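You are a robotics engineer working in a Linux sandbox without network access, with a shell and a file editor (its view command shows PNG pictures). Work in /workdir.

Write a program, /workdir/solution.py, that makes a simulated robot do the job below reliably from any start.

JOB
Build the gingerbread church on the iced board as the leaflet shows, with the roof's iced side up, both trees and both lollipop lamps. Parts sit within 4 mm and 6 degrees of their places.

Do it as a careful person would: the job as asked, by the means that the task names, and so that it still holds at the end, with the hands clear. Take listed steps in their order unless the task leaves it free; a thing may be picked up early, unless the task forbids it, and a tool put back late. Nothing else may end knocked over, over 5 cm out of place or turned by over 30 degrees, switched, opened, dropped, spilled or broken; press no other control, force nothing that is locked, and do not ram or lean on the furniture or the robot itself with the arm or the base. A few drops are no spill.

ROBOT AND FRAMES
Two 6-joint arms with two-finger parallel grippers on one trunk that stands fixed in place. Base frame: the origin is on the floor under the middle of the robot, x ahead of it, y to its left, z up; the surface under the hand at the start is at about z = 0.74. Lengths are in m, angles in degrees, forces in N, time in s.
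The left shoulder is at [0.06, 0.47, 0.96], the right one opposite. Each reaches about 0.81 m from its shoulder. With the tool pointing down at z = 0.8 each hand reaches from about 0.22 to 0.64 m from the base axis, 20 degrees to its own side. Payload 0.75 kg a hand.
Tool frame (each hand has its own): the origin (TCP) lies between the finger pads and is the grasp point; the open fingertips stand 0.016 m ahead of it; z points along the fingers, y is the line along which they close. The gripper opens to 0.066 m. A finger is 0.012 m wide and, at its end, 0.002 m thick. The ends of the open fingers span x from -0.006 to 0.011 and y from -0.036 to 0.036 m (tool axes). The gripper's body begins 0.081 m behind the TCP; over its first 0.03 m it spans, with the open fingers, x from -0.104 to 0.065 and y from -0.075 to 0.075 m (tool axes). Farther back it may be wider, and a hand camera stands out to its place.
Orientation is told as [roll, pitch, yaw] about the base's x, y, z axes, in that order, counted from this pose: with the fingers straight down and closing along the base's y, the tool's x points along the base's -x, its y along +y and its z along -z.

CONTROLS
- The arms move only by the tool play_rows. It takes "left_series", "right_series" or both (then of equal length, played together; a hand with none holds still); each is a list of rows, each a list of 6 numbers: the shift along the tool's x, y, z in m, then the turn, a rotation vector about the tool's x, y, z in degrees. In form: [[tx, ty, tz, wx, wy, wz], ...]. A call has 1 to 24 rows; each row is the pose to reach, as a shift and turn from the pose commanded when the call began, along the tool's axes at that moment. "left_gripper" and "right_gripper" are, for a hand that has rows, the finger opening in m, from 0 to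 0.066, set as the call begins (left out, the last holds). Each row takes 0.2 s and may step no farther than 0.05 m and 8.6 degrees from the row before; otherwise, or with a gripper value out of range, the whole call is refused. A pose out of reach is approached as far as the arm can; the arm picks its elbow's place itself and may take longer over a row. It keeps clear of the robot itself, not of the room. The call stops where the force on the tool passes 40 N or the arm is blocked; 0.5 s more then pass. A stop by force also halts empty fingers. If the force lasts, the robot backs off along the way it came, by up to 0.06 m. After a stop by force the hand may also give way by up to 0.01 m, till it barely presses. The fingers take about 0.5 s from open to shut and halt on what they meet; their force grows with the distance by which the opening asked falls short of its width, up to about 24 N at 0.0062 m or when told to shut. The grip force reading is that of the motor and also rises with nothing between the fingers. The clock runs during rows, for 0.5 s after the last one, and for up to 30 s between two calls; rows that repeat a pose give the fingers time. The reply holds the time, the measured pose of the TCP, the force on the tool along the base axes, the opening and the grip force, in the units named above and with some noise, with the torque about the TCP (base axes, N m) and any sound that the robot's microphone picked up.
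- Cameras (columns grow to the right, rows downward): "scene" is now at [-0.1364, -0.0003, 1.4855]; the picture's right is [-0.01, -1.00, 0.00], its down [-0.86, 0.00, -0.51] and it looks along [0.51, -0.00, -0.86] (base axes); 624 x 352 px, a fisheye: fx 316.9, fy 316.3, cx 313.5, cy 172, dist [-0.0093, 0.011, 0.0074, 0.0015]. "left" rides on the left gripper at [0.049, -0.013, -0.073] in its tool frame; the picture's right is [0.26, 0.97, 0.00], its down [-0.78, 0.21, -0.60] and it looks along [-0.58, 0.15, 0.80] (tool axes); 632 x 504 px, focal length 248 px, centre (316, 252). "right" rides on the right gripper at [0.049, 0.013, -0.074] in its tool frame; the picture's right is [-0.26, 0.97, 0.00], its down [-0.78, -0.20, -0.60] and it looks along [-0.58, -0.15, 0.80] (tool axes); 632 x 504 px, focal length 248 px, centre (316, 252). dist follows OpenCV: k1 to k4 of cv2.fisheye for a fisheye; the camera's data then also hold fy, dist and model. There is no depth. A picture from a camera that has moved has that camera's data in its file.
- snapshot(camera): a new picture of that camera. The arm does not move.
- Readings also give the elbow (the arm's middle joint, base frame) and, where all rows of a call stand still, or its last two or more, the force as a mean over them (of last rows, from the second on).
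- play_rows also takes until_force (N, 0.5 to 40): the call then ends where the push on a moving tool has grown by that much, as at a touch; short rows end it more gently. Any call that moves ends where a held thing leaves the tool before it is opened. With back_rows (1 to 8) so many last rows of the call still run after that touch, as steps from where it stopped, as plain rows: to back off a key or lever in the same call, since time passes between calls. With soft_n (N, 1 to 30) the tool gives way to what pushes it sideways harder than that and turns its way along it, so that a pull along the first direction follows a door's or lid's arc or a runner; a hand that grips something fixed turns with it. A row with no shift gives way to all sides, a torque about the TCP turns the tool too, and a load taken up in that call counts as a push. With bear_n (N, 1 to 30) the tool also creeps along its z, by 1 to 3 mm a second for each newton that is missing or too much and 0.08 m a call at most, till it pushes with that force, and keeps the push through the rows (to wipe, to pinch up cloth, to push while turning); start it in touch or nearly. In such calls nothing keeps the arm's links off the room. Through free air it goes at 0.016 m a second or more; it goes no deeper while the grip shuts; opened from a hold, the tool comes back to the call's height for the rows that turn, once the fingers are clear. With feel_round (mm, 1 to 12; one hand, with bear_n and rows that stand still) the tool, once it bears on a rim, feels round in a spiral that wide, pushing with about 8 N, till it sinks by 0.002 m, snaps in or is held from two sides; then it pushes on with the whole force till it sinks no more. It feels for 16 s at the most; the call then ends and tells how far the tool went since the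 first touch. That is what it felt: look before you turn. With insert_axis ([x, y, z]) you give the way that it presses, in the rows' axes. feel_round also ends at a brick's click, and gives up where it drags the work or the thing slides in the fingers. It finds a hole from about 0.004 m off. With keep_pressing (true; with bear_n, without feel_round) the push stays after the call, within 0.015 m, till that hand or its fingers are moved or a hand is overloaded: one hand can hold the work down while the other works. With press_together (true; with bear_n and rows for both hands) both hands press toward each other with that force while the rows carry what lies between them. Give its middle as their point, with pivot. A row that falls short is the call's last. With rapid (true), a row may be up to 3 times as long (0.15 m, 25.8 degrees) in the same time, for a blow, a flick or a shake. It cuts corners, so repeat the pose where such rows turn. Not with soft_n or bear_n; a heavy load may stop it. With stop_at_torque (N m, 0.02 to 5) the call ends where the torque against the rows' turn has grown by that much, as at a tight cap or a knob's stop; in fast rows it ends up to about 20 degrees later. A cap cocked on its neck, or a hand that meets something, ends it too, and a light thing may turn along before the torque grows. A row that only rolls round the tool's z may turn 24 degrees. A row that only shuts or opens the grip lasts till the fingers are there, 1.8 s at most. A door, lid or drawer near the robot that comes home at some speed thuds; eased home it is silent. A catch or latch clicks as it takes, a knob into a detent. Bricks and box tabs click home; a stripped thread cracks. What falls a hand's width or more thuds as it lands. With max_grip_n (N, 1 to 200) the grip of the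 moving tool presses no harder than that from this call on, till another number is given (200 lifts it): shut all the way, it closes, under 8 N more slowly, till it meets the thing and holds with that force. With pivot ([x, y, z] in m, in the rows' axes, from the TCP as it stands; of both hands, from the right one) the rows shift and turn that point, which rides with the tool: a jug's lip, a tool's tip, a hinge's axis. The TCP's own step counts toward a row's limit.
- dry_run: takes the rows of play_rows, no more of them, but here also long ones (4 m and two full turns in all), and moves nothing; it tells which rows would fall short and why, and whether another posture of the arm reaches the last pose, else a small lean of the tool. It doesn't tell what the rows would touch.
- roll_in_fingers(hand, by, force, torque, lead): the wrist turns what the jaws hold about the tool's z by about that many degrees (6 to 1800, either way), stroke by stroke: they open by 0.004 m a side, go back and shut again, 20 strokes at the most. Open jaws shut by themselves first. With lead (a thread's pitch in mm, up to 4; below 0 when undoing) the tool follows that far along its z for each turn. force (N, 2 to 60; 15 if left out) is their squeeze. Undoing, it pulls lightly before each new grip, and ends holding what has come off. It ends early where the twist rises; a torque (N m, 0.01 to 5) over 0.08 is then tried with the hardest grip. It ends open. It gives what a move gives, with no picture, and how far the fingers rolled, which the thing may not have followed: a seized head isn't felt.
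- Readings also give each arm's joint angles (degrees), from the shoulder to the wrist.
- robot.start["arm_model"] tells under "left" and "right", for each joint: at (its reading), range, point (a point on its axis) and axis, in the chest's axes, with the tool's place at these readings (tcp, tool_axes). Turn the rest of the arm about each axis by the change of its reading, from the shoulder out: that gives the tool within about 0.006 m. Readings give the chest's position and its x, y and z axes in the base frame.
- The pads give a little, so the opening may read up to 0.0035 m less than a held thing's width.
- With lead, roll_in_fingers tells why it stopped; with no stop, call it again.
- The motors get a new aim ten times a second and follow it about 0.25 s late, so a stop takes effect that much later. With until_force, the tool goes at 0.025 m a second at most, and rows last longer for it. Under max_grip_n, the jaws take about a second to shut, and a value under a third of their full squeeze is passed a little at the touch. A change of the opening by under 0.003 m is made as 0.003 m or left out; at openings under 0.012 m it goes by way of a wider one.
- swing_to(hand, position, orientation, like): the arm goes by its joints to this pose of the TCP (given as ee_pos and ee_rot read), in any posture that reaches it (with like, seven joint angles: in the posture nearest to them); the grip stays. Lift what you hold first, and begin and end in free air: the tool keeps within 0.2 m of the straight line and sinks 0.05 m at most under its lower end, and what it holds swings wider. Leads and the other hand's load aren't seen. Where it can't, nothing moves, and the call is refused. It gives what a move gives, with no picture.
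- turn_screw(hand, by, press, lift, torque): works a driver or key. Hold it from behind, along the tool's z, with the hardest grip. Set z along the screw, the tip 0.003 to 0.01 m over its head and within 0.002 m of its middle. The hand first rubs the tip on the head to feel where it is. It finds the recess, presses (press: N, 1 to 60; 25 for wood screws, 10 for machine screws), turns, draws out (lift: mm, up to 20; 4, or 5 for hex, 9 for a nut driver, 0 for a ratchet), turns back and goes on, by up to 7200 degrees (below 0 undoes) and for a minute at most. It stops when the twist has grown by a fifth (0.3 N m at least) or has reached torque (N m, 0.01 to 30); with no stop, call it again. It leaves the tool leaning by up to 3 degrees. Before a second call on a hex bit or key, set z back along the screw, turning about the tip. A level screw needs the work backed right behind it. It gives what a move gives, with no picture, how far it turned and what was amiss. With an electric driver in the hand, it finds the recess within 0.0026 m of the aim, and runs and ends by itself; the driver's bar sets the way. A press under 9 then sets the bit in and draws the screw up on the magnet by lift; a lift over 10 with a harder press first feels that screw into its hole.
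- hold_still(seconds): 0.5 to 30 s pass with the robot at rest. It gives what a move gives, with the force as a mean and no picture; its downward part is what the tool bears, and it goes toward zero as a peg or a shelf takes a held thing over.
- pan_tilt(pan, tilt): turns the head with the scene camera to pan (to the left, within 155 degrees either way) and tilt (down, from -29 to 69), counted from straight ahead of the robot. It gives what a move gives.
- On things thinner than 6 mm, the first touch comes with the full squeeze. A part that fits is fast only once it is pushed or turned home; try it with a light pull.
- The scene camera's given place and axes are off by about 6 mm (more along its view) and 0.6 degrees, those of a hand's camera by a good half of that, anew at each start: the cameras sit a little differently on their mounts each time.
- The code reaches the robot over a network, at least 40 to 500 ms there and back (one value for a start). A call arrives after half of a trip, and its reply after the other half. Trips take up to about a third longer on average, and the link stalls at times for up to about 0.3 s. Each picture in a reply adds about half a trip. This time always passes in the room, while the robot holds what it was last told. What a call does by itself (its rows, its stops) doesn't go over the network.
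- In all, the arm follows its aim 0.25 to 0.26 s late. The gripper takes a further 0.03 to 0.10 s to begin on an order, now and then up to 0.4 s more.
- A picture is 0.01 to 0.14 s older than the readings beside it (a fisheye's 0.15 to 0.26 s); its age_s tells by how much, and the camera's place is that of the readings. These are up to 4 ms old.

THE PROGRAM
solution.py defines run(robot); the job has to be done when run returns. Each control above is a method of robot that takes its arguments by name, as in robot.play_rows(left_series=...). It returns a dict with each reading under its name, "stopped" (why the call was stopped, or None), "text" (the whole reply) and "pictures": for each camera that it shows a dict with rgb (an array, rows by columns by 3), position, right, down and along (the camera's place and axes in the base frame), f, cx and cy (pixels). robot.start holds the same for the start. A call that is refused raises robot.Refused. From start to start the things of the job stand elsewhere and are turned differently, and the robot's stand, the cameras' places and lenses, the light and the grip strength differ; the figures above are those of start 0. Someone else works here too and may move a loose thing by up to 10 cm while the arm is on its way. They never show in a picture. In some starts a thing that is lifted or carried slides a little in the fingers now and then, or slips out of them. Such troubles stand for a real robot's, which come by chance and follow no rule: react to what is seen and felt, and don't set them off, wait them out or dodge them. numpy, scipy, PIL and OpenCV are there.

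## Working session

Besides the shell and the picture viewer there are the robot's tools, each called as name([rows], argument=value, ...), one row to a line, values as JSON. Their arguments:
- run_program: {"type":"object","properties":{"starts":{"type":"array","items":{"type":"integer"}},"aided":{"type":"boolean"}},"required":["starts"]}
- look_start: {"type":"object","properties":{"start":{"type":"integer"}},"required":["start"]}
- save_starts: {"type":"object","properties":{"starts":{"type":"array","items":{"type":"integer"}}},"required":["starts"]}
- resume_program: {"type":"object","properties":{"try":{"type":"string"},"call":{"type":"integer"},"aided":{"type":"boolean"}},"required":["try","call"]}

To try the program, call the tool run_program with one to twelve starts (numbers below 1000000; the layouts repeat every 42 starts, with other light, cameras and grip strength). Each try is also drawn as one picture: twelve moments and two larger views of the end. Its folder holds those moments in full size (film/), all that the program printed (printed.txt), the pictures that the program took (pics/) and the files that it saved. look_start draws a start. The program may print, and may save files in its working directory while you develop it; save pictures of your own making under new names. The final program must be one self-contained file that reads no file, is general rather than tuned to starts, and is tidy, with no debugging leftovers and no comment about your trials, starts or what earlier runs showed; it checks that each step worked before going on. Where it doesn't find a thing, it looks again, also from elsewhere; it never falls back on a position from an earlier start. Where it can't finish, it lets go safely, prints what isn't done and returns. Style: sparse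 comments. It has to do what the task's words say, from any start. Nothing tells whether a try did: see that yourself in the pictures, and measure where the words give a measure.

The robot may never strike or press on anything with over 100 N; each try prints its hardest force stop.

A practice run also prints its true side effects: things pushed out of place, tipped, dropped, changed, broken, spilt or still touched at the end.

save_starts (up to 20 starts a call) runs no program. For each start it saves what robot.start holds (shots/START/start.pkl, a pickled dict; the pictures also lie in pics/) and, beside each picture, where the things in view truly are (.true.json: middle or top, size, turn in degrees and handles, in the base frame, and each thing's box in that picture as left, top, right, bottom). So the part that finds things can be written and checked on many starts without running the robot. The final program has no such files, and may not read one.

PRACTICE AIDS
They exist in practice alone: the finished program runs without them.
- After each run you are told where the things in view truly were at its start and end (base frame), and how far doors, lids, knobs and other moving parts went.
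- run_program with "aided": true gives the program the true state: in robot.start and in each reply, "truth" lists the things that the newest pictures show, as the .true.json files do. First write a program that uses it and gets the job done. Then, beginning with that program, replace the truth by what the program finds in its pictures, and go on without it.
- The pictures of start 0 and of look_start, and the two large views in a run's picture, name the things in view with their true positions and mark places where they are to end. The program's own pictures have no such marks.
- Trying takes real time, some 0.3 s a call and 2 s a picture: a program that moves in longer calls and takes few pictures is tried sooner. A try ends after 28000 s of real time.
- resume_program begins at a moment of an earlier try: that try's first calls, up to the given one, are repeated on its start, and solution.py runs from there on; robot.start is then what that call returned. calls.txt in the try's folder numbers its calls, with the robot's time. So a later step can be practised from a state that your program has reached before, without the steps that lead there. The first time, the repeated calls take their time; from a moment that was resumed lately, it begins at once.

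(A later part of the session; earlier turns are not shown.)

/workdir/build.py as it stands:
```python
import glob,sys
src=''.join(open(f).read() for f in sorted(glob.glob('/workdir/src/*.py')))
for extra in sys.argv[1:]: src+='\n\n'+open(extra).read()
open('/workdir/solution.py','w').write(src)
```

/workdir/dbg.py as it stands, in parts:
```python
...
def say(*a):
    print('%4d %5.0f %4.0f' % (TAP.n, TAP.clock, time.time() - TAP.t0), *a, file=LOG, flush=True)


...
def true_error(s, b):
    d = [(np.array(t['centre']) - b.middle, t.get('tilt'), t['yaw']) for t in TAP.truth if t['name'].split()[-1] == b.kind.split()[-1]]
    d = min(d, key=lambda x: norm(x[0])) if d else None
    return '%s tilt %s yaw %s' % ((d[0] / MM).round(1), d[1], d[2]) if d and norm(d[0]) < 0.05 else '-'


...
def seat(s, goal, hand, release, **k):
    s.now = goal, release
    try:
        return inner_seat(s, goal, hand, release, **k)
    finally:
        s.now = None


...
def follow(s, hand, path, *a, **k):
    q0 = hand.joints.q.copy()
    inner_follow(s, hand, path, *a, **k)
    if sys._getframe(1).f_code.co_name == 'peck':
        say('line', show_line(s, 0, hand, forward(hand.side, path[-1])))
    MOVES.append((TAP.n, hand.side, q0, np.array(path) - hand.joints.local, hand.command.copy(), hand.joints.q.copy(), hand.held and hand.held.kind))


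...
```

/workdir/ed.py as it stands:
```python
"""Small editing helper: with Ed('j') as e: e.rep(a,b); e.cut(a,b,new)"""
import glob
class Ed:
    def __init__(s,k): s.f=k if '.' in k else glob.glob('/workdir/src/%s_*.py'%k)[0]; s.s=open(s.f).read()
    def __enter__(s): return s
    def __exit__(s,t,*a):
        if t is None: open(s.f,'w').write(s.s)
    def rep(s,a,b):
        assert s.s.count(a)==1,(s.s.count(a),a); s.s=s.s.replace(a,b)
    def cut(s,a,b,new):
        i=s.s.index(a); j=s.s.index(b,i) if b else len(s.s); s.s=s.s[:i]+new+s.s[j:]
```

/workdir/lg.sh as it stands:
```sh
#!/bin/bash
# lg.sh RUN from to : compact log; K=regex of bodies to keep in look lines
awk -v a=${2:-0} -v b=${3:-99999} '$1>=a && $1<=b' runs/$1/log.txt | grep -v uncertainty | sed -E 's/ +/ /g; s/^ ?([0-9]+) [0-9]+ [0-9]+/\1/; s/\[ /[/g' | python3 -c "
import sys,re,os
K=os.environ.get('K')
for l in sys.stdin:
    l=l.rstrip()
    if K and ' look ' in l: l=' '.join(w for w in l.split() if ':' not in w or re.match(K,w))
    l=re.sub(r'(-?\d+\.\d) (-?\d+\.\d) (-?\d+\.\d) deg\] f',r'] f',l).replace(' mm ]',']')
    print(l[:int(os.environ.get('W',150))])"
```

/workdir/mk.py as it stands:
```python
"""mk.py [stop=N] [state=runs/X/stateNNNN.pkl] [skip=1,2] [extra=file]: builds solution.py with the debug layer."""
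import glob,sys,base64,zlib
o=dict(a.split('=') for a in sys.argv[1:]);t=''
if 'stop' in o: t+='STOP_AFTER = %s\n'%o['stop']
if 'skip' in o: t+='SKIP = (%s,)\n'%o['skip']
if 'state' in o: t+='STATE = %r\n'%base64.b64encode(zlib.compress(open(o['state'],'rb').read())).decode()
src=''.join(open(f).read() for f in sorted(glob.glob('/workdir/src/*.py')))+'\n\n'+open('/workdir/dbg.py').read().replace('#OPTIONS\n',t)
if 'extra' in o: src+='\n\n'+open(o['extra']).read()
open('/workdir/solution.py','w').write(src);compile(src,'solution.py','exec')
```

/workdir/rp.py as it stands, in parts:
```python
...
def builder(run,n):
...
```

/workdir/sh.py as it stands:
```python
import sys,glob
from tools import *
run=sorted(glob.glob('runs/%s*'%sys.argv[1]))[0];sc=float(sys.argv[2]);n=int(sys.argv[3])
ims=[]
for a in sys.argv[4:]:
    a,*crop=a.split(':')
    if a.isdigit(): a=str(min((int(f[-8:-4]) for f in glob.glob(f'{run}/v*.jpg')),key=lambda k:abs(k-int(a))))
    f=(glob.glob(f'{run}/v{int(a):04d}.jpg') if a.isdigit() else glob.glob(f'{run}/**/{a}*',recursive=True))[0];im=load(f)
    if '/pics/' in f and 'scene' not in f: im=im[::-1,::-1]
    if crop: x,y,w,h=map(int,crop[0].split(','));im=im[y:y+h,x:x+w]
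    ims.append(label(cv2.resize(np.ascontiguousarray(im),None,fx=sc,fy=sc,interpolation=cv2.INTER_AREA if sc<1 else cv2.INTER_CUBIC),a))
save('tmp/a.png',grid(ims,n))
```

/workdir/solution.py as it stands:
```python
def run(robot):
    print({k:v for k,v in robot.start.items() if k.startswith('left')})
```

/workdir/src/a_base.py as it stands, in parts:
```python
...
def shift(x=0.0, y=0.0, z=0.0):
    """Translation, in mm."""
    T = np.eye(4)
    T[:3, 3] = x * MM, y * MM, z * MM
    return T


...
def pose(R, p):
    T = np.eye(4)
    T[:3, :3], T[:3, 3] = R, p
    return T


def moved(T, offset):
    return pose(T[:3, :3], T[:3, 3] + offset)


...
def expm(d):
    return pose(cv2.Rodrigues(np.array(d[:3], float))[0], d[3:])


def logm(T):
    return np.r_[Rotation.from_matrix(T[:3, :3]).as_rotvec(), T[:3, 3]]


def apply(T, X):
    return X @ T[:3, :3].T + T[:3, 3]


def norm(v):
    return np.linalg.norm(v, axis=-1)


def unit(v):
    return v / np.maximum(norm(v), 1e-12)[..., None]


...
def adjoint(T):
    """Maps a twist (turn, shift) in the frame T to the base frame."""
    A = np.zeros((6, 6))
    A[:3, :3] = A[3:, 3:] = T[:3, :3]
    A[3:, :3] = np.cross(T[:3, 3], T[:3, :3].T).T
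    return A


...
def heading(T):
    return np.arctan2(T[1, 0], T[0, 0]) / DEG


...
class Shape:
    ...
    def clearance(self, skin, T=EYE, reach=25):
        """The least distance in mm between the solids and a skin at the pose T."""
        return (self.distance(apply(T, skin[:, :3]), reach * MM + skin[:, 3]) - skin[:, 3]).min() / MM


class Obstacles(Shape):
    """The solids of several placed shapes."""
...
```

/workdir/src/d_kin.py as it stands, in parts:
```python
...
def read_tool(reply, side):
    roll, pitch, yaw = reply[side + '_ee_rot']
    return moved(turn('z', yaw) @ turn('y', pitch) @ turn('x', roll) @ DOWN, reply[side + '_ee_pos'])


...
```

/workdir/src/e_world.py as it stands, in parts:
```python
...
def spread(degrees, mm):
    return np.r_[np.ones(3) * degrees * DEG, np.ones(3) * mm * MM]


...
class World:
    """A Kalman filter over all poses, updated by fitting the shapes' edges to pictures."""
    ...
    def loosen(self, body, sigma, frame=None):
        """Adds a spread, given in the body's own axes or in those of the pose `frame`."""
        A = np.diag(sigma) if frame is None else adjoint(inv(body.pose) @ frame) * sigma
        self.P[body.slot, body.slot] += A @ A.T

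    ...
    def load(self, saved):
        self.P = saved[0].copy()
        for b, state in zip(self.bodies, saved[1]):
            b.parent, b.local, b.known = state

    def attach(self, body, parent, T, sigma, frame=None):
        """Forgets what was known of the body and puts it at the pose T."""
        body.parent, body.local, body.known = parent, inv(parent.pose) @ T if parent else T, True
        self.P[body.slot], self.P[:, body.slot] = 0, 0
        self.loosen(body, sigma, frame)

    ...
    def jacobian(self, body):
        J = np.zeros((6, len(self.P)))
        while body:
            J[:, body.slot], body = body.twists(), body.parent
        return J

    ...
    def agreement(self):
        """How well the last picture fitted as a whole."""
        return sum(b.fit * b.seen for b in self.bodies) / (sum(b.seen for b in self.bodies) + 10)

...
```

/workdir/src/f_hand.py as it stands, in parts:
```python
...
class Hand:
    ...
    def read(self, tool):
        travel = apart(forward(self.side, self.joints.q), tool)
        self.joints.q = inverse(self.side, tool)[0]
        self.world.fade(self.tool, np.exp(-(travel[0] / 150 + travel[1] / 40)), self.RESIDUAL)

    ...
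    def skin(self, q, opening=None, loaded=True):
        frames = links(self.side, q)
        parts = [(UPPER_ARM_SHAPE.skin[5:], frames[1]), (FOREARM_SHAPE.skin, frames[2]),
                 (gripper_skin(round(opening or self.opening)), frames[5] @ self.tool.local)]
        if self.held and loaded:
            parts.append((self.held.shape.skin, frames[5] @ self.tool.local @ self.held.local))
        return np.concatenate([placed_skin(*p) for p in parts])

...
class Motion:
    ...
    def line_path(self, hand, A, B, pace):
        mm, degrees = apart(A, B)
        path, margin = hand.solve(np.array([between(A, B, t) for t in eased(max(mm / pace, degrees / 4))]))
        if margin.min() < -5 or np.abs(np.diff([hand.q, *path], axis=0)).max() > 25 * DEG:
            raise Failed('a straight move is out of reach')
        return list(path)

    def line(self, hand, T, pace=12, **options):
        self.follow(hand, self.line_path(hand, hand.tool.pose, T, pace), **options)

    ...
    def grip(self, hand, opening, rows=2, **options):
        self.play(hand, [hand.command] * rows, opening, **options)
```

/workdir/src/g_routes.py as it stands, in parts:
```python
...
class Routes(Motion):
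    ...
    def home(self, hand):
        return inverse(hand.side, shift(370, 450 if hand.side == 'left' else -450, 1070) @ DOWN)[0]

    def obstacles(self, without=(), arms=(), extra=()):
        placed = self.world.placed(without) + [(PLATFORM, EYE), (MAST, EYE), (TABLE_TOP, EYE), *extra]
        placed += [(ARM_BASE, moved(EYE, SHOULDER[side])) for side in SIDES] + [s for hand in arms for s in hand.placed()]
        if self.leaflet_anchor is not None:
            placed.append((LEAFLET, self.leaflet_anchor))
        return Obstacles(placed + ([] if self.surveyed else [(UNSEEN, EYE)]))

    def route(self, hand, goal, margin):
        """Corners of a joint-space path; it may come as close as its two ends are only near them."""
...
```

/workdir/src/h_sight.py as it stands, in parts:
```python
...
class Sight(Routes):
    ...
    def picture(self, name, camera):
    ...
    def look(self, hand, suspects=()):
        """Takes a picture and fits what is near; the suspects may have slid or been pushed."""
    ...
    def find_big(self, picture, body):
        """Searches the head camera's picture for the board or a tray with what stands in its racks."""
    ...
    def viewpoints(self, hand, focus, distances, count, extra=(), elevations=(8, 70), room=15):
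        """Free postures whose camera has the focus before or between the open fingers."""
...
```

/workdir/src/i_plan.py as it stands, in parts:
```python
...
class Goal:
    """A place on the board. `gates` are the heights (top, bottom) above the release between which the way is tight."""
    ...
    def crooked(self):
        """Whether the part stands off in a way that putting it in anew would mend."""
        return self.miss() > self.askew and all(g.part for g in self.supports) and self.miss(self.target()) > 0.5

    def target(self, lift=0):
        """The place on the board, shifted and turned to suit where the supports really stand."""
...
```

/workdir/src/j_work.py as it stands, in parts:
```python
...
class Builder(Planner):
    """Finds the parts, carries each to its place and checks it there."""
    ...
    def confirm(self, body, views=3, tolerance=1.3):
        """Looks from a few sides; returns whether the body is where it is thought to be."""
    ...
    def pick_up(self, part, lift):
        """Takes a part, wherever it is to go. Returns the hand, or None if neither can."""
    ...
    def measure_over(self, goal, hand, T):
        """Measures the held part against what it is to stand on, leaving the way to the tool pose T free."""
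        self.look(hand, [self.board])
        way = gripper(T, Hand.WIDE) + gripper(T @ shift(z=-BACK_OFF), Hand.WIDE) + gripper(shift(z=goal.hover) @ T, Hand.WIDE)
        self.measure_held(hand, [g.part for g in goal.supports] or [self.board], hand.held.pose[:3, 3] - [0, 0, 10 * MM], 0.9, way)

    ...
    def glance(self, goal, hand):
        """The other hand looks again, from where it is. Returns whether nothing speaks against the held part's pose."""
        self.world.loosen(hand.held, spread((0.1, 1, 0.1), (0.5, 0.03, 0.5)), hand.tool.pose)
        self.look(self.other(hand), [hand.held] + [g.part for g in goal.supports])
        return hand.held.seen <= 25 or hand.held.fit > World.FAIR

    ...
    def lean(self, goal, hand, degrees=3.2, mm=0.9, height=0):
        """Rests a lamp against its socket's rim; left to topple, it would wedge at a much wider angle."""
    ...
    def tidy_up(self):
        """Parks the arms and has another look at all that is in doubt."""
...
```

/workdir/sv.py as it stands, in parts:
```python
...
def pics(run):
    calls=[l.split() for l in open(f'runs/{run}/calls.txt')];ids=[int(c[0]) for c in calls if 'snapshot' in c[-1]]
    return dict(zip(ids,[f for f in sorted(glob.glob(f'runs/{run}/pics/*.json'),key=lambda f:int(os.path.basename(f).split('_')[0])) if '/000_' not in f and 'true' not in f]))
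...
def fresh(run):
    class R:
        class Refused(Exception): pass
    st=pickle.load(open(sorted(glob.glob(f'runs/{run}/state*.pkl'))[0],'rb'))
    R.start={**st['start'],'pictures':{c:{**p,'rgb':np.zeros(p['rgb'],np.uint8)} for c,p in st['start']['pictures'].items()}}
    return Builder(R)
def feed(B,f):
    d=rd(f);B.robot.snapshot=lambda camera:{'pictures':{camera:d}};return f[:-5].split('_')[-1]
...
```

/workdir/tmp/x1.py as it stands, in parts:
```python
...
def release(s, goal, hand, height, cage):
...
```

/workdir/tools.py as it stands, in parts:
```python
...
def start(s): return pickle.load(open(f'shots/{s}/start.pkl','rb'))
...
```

```bash
cd /workdir && python3 build.py && python3 - <<'EOF'
from rp import *
import glob
n=int(sorted(glob.glob('runs/058_start47/state*.pkl'))[-1][-8:-4])
B=builder('058_start47',n)
r={'left_ee_pos': [0.1932, 0.4904, 1.3006], 'left_ee_rot': [2.6, -40.6, 5.0]}
h=B.hands[0];h.read(read_tool(r,'left'));print(h.q/DEG,h.joints.local/DEG)
for m in B.moves[-9:]:
    print(m[0],m[1],m[2]/DEG,m[5]/DEG)
B.hands[1].joints.q=B.home(B.hands[1])
O=B.obstacles([],[B.hands[1]])
print('start room',O.clearance(h.skin(h.q),reach=30),'home',O.clearance(h.skin(B.home(h)),reach=30))
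for name,S in (('plat',PLATFORM),('mast',MAST)): print(name,Obstacles([(S,EYE)]).clearance(h.skin(h.q),reach=60))
print(B.route(h,B.home(h),22),B.route(h,B.home(h),10))
EOF
python3 -c "
import pickle;s=pickle.load(open('shots/0/start.pkl','rb'));print([(j['at'],j['range']) for j in s['arm_model']['left']['joints']] if 'joints' in s['arm_model']['left'] else s['arm_model']['left'])"; K='lo2' W=200 ./lg.sh 058_start47 178 234 | grep -v -E 'grip|sink'
```

```text
[  0.83 -45.98  82.44   6.11 104.12  -4.05] [ 0.09 -0.   -0.16  0.61  1.18 -2.04]
229 left [ -22.73   47.61   80.55  -62.98   71.8  -104.63] [-3.82 -9.41 98.68 -0.46 89.52 -1.91]
230 left [-3.82 -9.41 98.68 -0.46 89.52 -1.91] [ 21.8  -37.7  103.54 -20.73  85.73   7.68]
232 left [ 21.82 -37.76 103.6  -20.8   85.66   7.72] [ -9.65 -44.05  89.42  13.87  96.78  18.3 ]
236 right [ 3.67 -9.37 97.95 -0.79 90.72 -0.44] [ 3.72 -8.83 98.31 -0.8  90.61 -0.49]
237 right [ 3.72 -8.83 98.31 -0.8  90.61 -0.49] [ 3.88 -8.85 98.49 -0.8  90.66 -0.23]
238 right [ 3.88 -8.85 98.49 -0.8  90.66 -0.23] [ 3.87 -8.9  98.39 -0.9  90.81 -0.24]
239 right [ 3.87 -8.9  98.39 -0.9  90.81 -0.24] [ 3.78 -8.84 98.32 -0.6  90.71 -0.32]
240 right [ 3.78 -8.84 98.32 -0.6  90.71 -0.32] [ 3.85 -8.98 98.62 -0.7  90.35 -0.66]
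241 right [ 3.85 -8.98 98.62 -0.7  90.35 -0.66] [ 3.78 -8.87 98.49 -0.7  90.57 -0.63]
start room 30.0 home 30.0
plat 59.99999999999999
mast 59.99999999999999
[array([-0.06, -0.16,  1.72,  0.  ,  1.58, -0.06])] [array([-0.06, -0.16,  1.72,  0.  ,  1.58, -0.06])]
{'at': [41.82, 12.69, 0.01, 83.6, 0.01, 84.97, 41.6], 'range': [[-175.0, 175.0], [-104.0, 70.0], [0.0, 0.0], [2.0, 178.0], [-175.0, 175.0], [-105.0, 126.0], [-175.0, 175.0]], 'point': [[0.06, 0.47, -0.048], [0.06, 0.47, 0.0], [0.06, 0.47, 0.0], [0.1524, 0.3873, 0.2796], [0.3006, 0.2548, 0.2577], [0.3746, 0.1885, 0.2468], [0.3729, 0.19, 0.1421]], 'axis': [[0.0, 0.0, -1.0], [0.6667, 0.7453, 0.0], [0.0, 0.0, 0.0], [0.6667, 0.7453, 0.0], [-0.7408, 0.6627, 0.1094], [0.6667, 0.7453, -0.0002], [0.0164, -0.0144, 0.9998]], 'slides': [False, False, False, False, False, False, False], 'tcp': [0.3714, 0.1914, 0.0471], 'tool_axes': [[-0.9999, 0.0029, 0.0157], [0.0031, 0.9999, 0.0144], [-0.0156, 0.0144, -0.9998]]}
178 line l off [0.4 -0.2 0.8] f [1.7 -1.2 -0.6] part [-1.1 -1.8 27.4 mm 3.3 -7.5 1.9 deg]
178 FAILED in seat a straight move is out of reach
178 PROBLEM a straight move is out of reach
185 look r lo21:70/103
185 confirm lollipop True true-est - (6.8s)
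189 look l lo21:73/105 lo22:12/89
191 line l off [-0.4 -0.1 -0.1] f [-5.4 4.3 1.7]
192 line l off [-1.6 -0.1 -0.1] f [-6. 4.4 2.8]
193 take lollipop [-1.1 -0.0 1.1 mm 0.0 -0.2 -0.0 deg] (8.0s)
194 line l off [0.5 -0.1 0.2] f [-0.4 -0.9 -3.8] part [1.8 0.2 19.3 mm 3.4 -9.5 -2.2 deg]
195 look l lo21:66/98 lo22:31/28
198 look r lo21:50/49 lo22:37/28
201 look r lo21:73/50 lo22:35/98
201 measure_held lollipop in hand [-3.9 0.7 60.3 mm -163.5 14.0 64.6 deg] true-est - (20.0s)
202 line l off [0.1 0.9 -0.4] f [0.1 -0.9 1.2] part [1.0 -0.1 11.5 mm 0.0 -0.2 -0.1 deg]
203 look r lo21:60/51 lo22:27/89
204 line l off [0.1 0.4 0.8] f [1.4 -1. 2.3] part [0.4 -0.2 12.8 mm -0.0 -0.0 0.0 deg]
210 peck lollipop 9 through (10.3s)
211 look r lo21:60/35 lo22:23/79
212 line l off [-0.6 0.1 -1.3] f [-5.7 4.9 0.5] part [-1.1 1.0 -3.5 mm -0.3 -3.2 -0.1 deg]
213 line l off [-1.0 0.0 -0.2] f [-3.6 2.3 2.3] part [-1.3 1.5 -4.4 mm -0.2 -3.1 -0.2 deg]
217 line l off [-0.8 -0.1 0.5] f [5.9 -4.1 -2.8]
218 look r lo21:67/92 lo22:29/106
219 look l lo21:69/103 lo22:11/82
224 look l lo21:75/94 lo22:9/82
227 look l lo21:78/99 lo22:3/86
227 confirm lollipop True true-est - (15.0s)
227 RESULT 3 before [1.78 -1.18 -0.22] [3.12 0.19] after [8.94 -0.28] true -
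231 look l lo22:4/81
233 look l lo22:25/87
234 !! play_rows None None ["left hand out of reach, approached as far as the arm can: row 6 (row 6: the arm can't take that pose from this posture; short by 0.01 m and 6.0 degrees)"] [0.1936, 0.49, 1
```

```bash
cd /workdir && K='bo|ritr' W=150 ./lg.sh 058_start60 21 56 | grep -v hunt; python3 - <<'EOF'
from rp import *
import glob
R=[]
for f in glob.glob('runs/051_*/moves.pkl')+glob.glob('runs/058_*/moves.pkl'):
    for m in pickle.load(open(f,'rb')):
        P=m[3];r=(UPPER_ARM*np.sin(P[:,1]+BEND)+FOREARM*np.sin(P[:,1]+P[:,2]))*1000
        R.append((r.min(),r[-1]))
R=np.array(R);print(len(R),[(t,(R[:,0]<t).sum(),(R[:,1]<t).sum()) for t in (0,20,40,60,80,100,120)])
n=int(sorted(glob.glob('runs/058_start60/state*.pkl'))[0][-8:-4])
B=builder('058_start60',n);B.surveyed=False
for h in B.hands: h.joints.q=B.home(h)
h=B.hands[1]
for k in range(4):
    t=time.time();v=B.viewpoints(h,B.board.pose[:3,3],(240,280),24,elevations=(45,88),room=28);print(len(v),[B.route(h,q,22) is not None for q in v[:4]],time.time()-t)
EOF
```

```text
23 look r ritr2:66/299 (13.1s)
25 look r ritr2:69/308
27 look r ritr2:64/250
29 look REJECTED 0.25
29 watch NOVIEW (7.3s)
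31 look REJECTED 0.25
31 watch NOVIEW (6.1s)
33 look REJECTED 0.23
33 watch NOVIEW (6.0s)
33 calibrate False (83.9s)
40 look r ritr2:69/289
42 look r ritr2:67/311
44 look r ritr2:64/275
46 look r bo0:67/518 ritr2:68/75
48 look r bo0:66/504 ritr2:82/103
50 look r bo0:65/560 ritr2:79/101
50 calibrate True (49.0s)
51 survey
53 look l bo0:25/466
53 confirm lollipop True true-est [-4.2 2.2 -0.8] tilt 96 yaw 7.0
53 draw_board_near [370.35 133.54 749.99] -176.6
54 draw_board_near [370.35 133.54 749.99] -176.6
54 draw_board_near [370.35 133.54 749.99] -176.6
54 checkpoint 54
54 ===== 18 lollipop
56 look l bo0:23/125
56 confirm lollipop True true-est [-4.2 2.1 -0.6] tilt 96 yaw 7.0 (4.1s)
56 plan l [-12. -0. 62.] dir [0.87 0.01 -0.5 ] release [0.0 0.0 4.2 mm -0.0 -0.0 -135.6 deg] cost 4.3 (4.7s)
4354 [(0, np.int64(0), np.int64(0)), (20, np.int64(0), np.int64(0)), (40, np.int64(0), np.int64(0)), (60, np.int64(1), np.int64(1)), (80, np.int64(1), np.int64(1)), (100, np.int64(1), np.int64(1)), (120, np.int64(5), np.int64(1))]
24 [True, True, True, True] 0.6080653667449951
24 [True, True, True, True] 0.6133601665496826
24 [True, True, True, True] 0.6278262138366699
24 [True, True, True, True] 0.5032646656036377
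```

```bash
cd /workdir && cat > tmp/sv2.py <<'EOF'
import sys;sys.path.insert(0,'/workdir')
from sv import *
run=sys.argv[1];P=pics(run);B=fresh(run);big=[*B.trays,B.board];count={'left':0,'right':0}
def sig(b,ref=None):
    J=adjoint(inv(moved(EYE,b.pose[:3,3])))@(B.world.jacobian(b)-(B.world.jacobian(ref) if ref else 0));return (np.sqrt(np.diag(J@B.world.P@J.T))*[1/DEG,1/DEG,1/DEG,1e3,1e3,1e3]).round(1)
for n,f in P.items():
    if n>int(sys.argv[2]): break
    side=feed(B,f)
    if side=='scene':
        ok=B.find_big(B.picture('scene',B.head),big[0]);print(n,big[0].kind,ok,big[0].pose[:3,3]*1000,heading(big[0].pose))
        if ok: big.pop(0)
    else:
        h=B.hands[SIDES.index(side)];B.roughly_known-={B.trays[SIDES.index(side)] if count[side]<3 else B.board};count[side]+=1;r=B.look(h)
        print(n,side,r is not None,'%.2f'%B.world.agreement(),h.joints.local/DEG,(logm(inv(h.mount)@h.camera.local)*[1/DEG,1/DEG,1/DEG,1e3,1e3,1e3]).round(1),*[(b.pose[:2,3]*1000).round(0).tolist()+[round(float(heading(b.pose)),1)] for b in (*B.trays,B.board)],'cam-board',sig(h.camera,B.board))
EOF
python3 tmp/sv2.py 058_start60 33; tail -1 runs/051_start60/log.txt; grep -A3 ' survey' runs/051_start60/log.txt runs/058_start60/log.txt| cut -c1-170;  python3 sh.py 058_start60 1 2 pics/04[0-2]_right.png 2>&1 | tail -1; ls runs/058_start60/pics | grep right.png | head -8
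```

```text
4 left tray True [457.5 333.5 748. ] 0.0
6 right tray True [484. -68. 748.] 1.0
8 board True [380.5 135.5 750. ] -177.0
10 left True 0.77 [ 0.14 -0.14  0.04 -1.04 -1.07 -0.3 ] [-0.  -0.  -0.   0.4 -0.3 -0. ] [466.0, 328.0, -0.6] [484.0, -68.0, 1.0] [380.0, 136.0, -177.0] cam-board [ 0.3  0.2  3.2 18.6 15.5  0.6]
12 left True 0.75 [ 0.13  0.15 -0.21 -1.2  -0.99 -0.59] [-0.2  0.  -0.   1.6 -1.8 -1.8] [466.0, 328.0, -0.2] [484.0, -68.0, 1.0] [380.0, 136.0, -177.0] cam-board [ 0.2  0.2  2.6 17.2 15.4  0.7]
14 left True 0.72 [ 0.18  0.07 -0.   -1.27 -1.11 -0.5 ] [-0.2  0.1  0.   0.8 -2.2 -2.7] [464.0, 327.0, -0.2] [484.0, -68.0, 1.0] [380.0, 136.0, -177.0] cam-board [ 0.1  0.1  2.6 21.  15.2  0.6]
16 left True 0.70 [ 0.17  0.01  0.01 -1.34 -1.16 -0.48] [-0.1  0.2  0.1  0.9 -2.7 -2.8] [464.0, 327.0, -0.3] [484.0, -68.0, 1.0] [389.0, 129.0, -177.2] cam-board [0.1 0.1 0.1 0.6 0.5 0.3]
18 left True 0.74 [ 0.17 -0.   -0.01 -1.34 -1.1  -0.48] [-0.2  0.2  0.1  0.8 -2.8 -2.6] [464.0, 327.0, -0.3] [484.0, -68.0, 1.0] [389.0, 129.0, -177.2] cam-board [0.1 0.1 0.1 0.5 0.4 0.3]
20 left True 0.71 [ 0.16  0.09 -0.07 -1.33 -1.05 -0.47] [-0.2  0.1  0.1  1.2 -3.  -2.9] [464.0, 327.0, -0.3] [484.0, -68.0, 1.0] [389.0, 129.0, -177.1] cam-board [0.1 0.1 0.1 0.4 0.4 0.3]
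23 right True 0.73 [0.02 0.46 0.34 1.77 2.48 1.44] [ 0.1 -0.   0.  -0.  -0.1  1.3] [464.0, 327.0, -0.3] [482.0, -71.0, 1.0] [389.0, 129.0, -177.1] cam-board [ 0.2  0.3  1.8 10.   6.7  0.8]
25 right True 0.73 [-0.3  -0.15  0.22  1.68  3.6   0.74] [-0.  -0.1 -0.   0.6 -2.9  5.6] [464.0, 327.0, -0.3] [478.0, -69.0, 1.8] [389.0, 129.0, -177.1] cam-board [0.2 0.2 1.  9.  5.4 0.6]
27 right True 0.71 [-0.33  0.05  0.09  1.64  3.46  0.7 ] [ 0.1 -0.1 -0.1  1.3 -3.6  4.8] [464.0, 327.0, -0.3] [478.0, -68.0, 1.8] [389.0, 129.0, -177.1] cam-board [0.1 0.1 1.  9.9 6.  0.6]
29 right True 0.63 [-1.54  0.14 -0.05  1.45  3.62  0.63] [ 0.1 -0.  -0.   0.3 -2.7  4.2] [462.0, 323.0, -0.9] [487.0, -78.0, 0.8] [385.0, 126.0, -177.8] cam-board [0.1 0.1 0.1 0.6 0.5 0.5]
31 right True 0.65 [-1.53  0.16 -0.08  1.4   3.73  0.65] [ 0.   0.   0.1  0.2 -2.7  4.3] [462.0, 323.0, -0.9] [487.0, -79.0, 0.8] [385.0, 126.0, -177.8] cam-board [0.1 0.1 0.1 0.6 0.5 0.4]
33 right True 0.65 [-1.51  0.17 -0.1   1.35  3.74  0.68] [ 0.   0.1  0.1  0.1 -2.6  4.3] [462.0, 323.0, -0.9] [487.0, -79.0, 0.7] [385.0, 126.0, -177.8] cam-board [0.1 0.1 0.1 0.4 0.4 0.3]
1046  2689 2322 end [array([-0.47, -0.11,  0.11, -1.3 , -1.14, -0.3 ]), array([-1.66, -0.12,  0.19,  1.53,  3.7 ,  0.6 ])]
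runs/051_start60/log.txt:  34    89  162 survey 
runs/051_start60/log.txt-   left [-0.33 -0.07  0.07 -1.45 -1.24 -0.48] [  1.7  -2.0  -2.3 mm  -0.0   0.4   0.2 deg] 
runs/051_start60/log.txt-   right [-1.56  0.24 -0.31  1.29  3.73  0.64] [  0.2  -3.3   4.4 mm  -0.1   0.1   0.2 deg]
runs/051_start60/log.txt-   board True [385.9 126.2 751.3] 
--
runs/058_start60/log.txt:  51   132  257 survey 
runs/058_start60/log.txt-   left [ 0.31  0.12 -0.1  -1.34 -1.04 -0.47] [  1.1  -3.0  -2.9 mm  -0.2   0.1   0.1 deg] 
runs/058_start60/log.txt-   right [-0.21 -0.04  0.2   1.61  3.61  0.76] [  0.9  -3.4   4.9 mm   0.0  -0.0   0.0 deg]
runs/058_start60/log.txt-   board True [370.4 133.5 751.3] 
000_right.png
030_right.png
033_right.png
036_right.png
039_right.png
041_right.png
044_right.png
053_right.png
```

```bash
cd /workdir && python3 - <<'EOF'
from ed import Ed
with Ed('e') as e:
    e.rep('''    def fade(self''','''    def detach(self, body):
        """Lets the body stand by itself, keeping what ties its error to that of the others."""
        F = np.eye(len(self.P))
        F[body.slot] = adjoint(inv(body.pose)) @ self.jacobian(body)
        body.parent, body.local, self.P = None, body.pose, F @ self.P @ F.T

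    def fade(self''')
with Ed('h') as e:
    e.rep("world.attach(body, None, T, sigma, moved(EYE, apply(T, shape.middle)))","world.attach(body, camera, T, sigma, moved(EYE, apply(T, shape.middle)))")
    e.rep('''            world.load(best[1])
''','''            world.load(best[1])
            world.detach(body)
''')
with Ed('d') as e:
    e.rep('''    return q, np.minimum(q - LOWEST, HIGHEST - q).min(-1) / DEG - 100 * np.maximum(cosine - 1, 0)
''','''    return q, joint_margin(q) - 100 * np.maximum(cosine - 1, 0)
''')
    e.rep('''def inverse(side, T):
    """Joint angles for tool poses (any leading shape), and the margin in degrees to the nearest limit."""
''','''def joint_margin(q):
    """In degrees, to the nearest limit; the wrist also has to keep off the waist's axis."""
    radius = UPPER_ARM * np.sin(q[..., 1] + BEND) + FOREARM * np.sin(q[..., 1] + q[..., 2])
    return np.minimum(np.minimum(q - LOWEST, HIGHEST - q).min(-1) / DEG, (radius / MM - 90) / 4)


def inverse(side, T):
    """Joint angles for tool poses (any leading shape), and their margin."""
''')
with Ed('g') as e:
    e.rep("            return obstacles.clearance(hand.skin(q), reach=margin) >= need - 0.01\n",
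          "            return joint_margin(q) > -8 and obstacles.clearance(hand.skin(q), reach=margin) >= need - 0.01\n")
with Ed('j') as e:
    e.rep('''Returns whether nothing speaks against the held part's pose."""''','''Returns whether it clearly saw the held part."""''')
    e.rep("return hand.held.seen <= 25 or hand.held.fit > World.FAIR","return hand.held.seen > 40 and hand.held.fit > World.FAIR")
    e.rep("            self.lean(goal, hand)\n","            self.stand_up(goal, hand)\n")
    e.cut("    def lean(self","    def leave(self",'''    def stand_up(self, goal, hand, height=1.5):
        """Holds a lamp upright in the middle of its socket; let go any other way, it topples and wedges aslant."""
        part = hand.held
        for k in range(6):
            plumb = expm(np.r_[np.cross(part.pose[:3, 2], [0, 0, 1]), 0, 0, 0]) @ part.pose
            plumb[:3, 3] = (self.board.pose @ goal.at)[:3, 3]
            above, low = (shift(z=height + lift) @ plumb @ inv(part.local) for lift in (4.5, 0))
            self.follow(hand, self.line_path(hand, hand.tool.pose, above, 2) + self.line_path(hand, above, low, 1.5))
            if k < 2:
                self.glance(goal, hand)
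            off = logm(inv(shift(z=height) @ plumb) @ part.pose)
            if norm(off * [60, 60, 0, 1 / MM, 1 / MM, 0.6 / MM]) < 0.6 + 0.1 * k:
                break

''')
    e.cut("        elif goal.crooked() and (hand :=","    def inspect",'''        elif goal.crooked() and (hand := self.pick_up(part, release[2, 3] / MM + goal.gates[-1][0] + 10)):
            if part.kind == 'lollipop':
                self.measure_over(goal, hand, hand.tool.pose)
                self.stand_up(goal, hand)
                self.leave(goal, hand)
            else:
                self.seat(goal, hand, release)

''')
EOF
cat > tmp/lean.py <<'EOF'
STRATS = [(1.5, 1, 3.2), (1.5, 0, 3.2), (0, 0, 3.2), (0, 1, 3.2), (0.7, 0, 3.2), (3, 0, 3.2), (-1, 1, 3.2), (0.7, 0, 9)]
inner_up, inner_leave, COUNT = Builder.stand_up, Builder.leave, [0]


def stand_up(s, goal, hand):
    COUNT[0] += 1
    s.strat, n = (COUNT[0] + int(abs(s.board.pose[1, 3]) * 1e4)) % len(STRATS), TAP.n
    inner_up(s, goal, hand, STRATS[s.strat][0])
    s.tries = TAP.n - n


inner_let_go = Builder.let_go


def let_go(s, hand, opening):
    if not getattr(s, 'testing', 0):
        return inner_let_go(s, hand, opening)
    if STRATS[s.strat][1]:
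        s.follow(hand, [hand.q])
    part = hand.held
    s.at_release = hand.tool.pose
    s.grip(hand, hand.width + STRATS[s.strat][2], 5)
    s.grip(hand, opening, 3)
    hand.held = None
    s.line(hand, hand.tool.pose @ shift(z=-BACK_OFF), 7)


def leave(s, goal, hand):
    part = hand.held
    way = unit(np.cross(hand.tool.pose[:3, 1], [0, 0, 1]))
    foot = (s.board.pose @ goal.target())[:3, 3]
    frame = np.c_[way, np.cross([0, 0, 1], way), [0, 0, 1]]
    local, s.testing = part.local, 1
    pitch = np.arccos(-hand.tool.pose[2, 2]) / DEG
    inner_leave(s, goal, hand)
    s.testing, P = 0, s.at_release @ local
    t = true_error(s, part)
    s.world.loosen(part, spread(3, 1))
    s.confirm(part, 2)
    t = t if 'tilt' in t else true_error(s, part)
    say('RESULT', s.strat, s.tries, '%.0f' % pitch, *((P[:3, 3] - foot) @ frame / MM).round(1), *((P[:3, 2] @ frame)[:2] / DEG).round(1), *((part.pose[:3, 2] @ frame)[:2] / DEG).round(1), t.split('tilt ')[-1].split()[0])


def inspect(s):
    goal = s.goals[0]
    for k in range(19):
        try:
            if not goal.part or any(h.held for h in s.hands):
                break
            if hand := s.pick_up(goal.part, 15):
                s.measure_over(goal, hand, hand.tool.pose)
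                s.stand_up(goal, hand)
                s.leave(goal, hand)
        except Failed as e:
            say('PROBLEM', e)
            s.tidy_up()
    raise SystemExit


Builder.stand_up, Builder.leave, Builder.inspect, Builder.let_go = stand_up, leave, inspect, let_go
Goal.crooked = lambda s: False
EOF
python3 build.py; python3 tmp/sv2.py 058_start60 12 | tail -1 | cut -c1-100; python3 mk.py skip=0,1,2,3,4,5,6,7,8,9,10,11,12,13,14,15,16,17,19 extra=tmp/lean.py
```

```text
12 left True 0.75 [ 0.13  0.15 -0.21 -1.2  -0.99 -0.59] [-0.2  0.  -0.   1.6 -1.8 -1.8] [466.0, 328.
```

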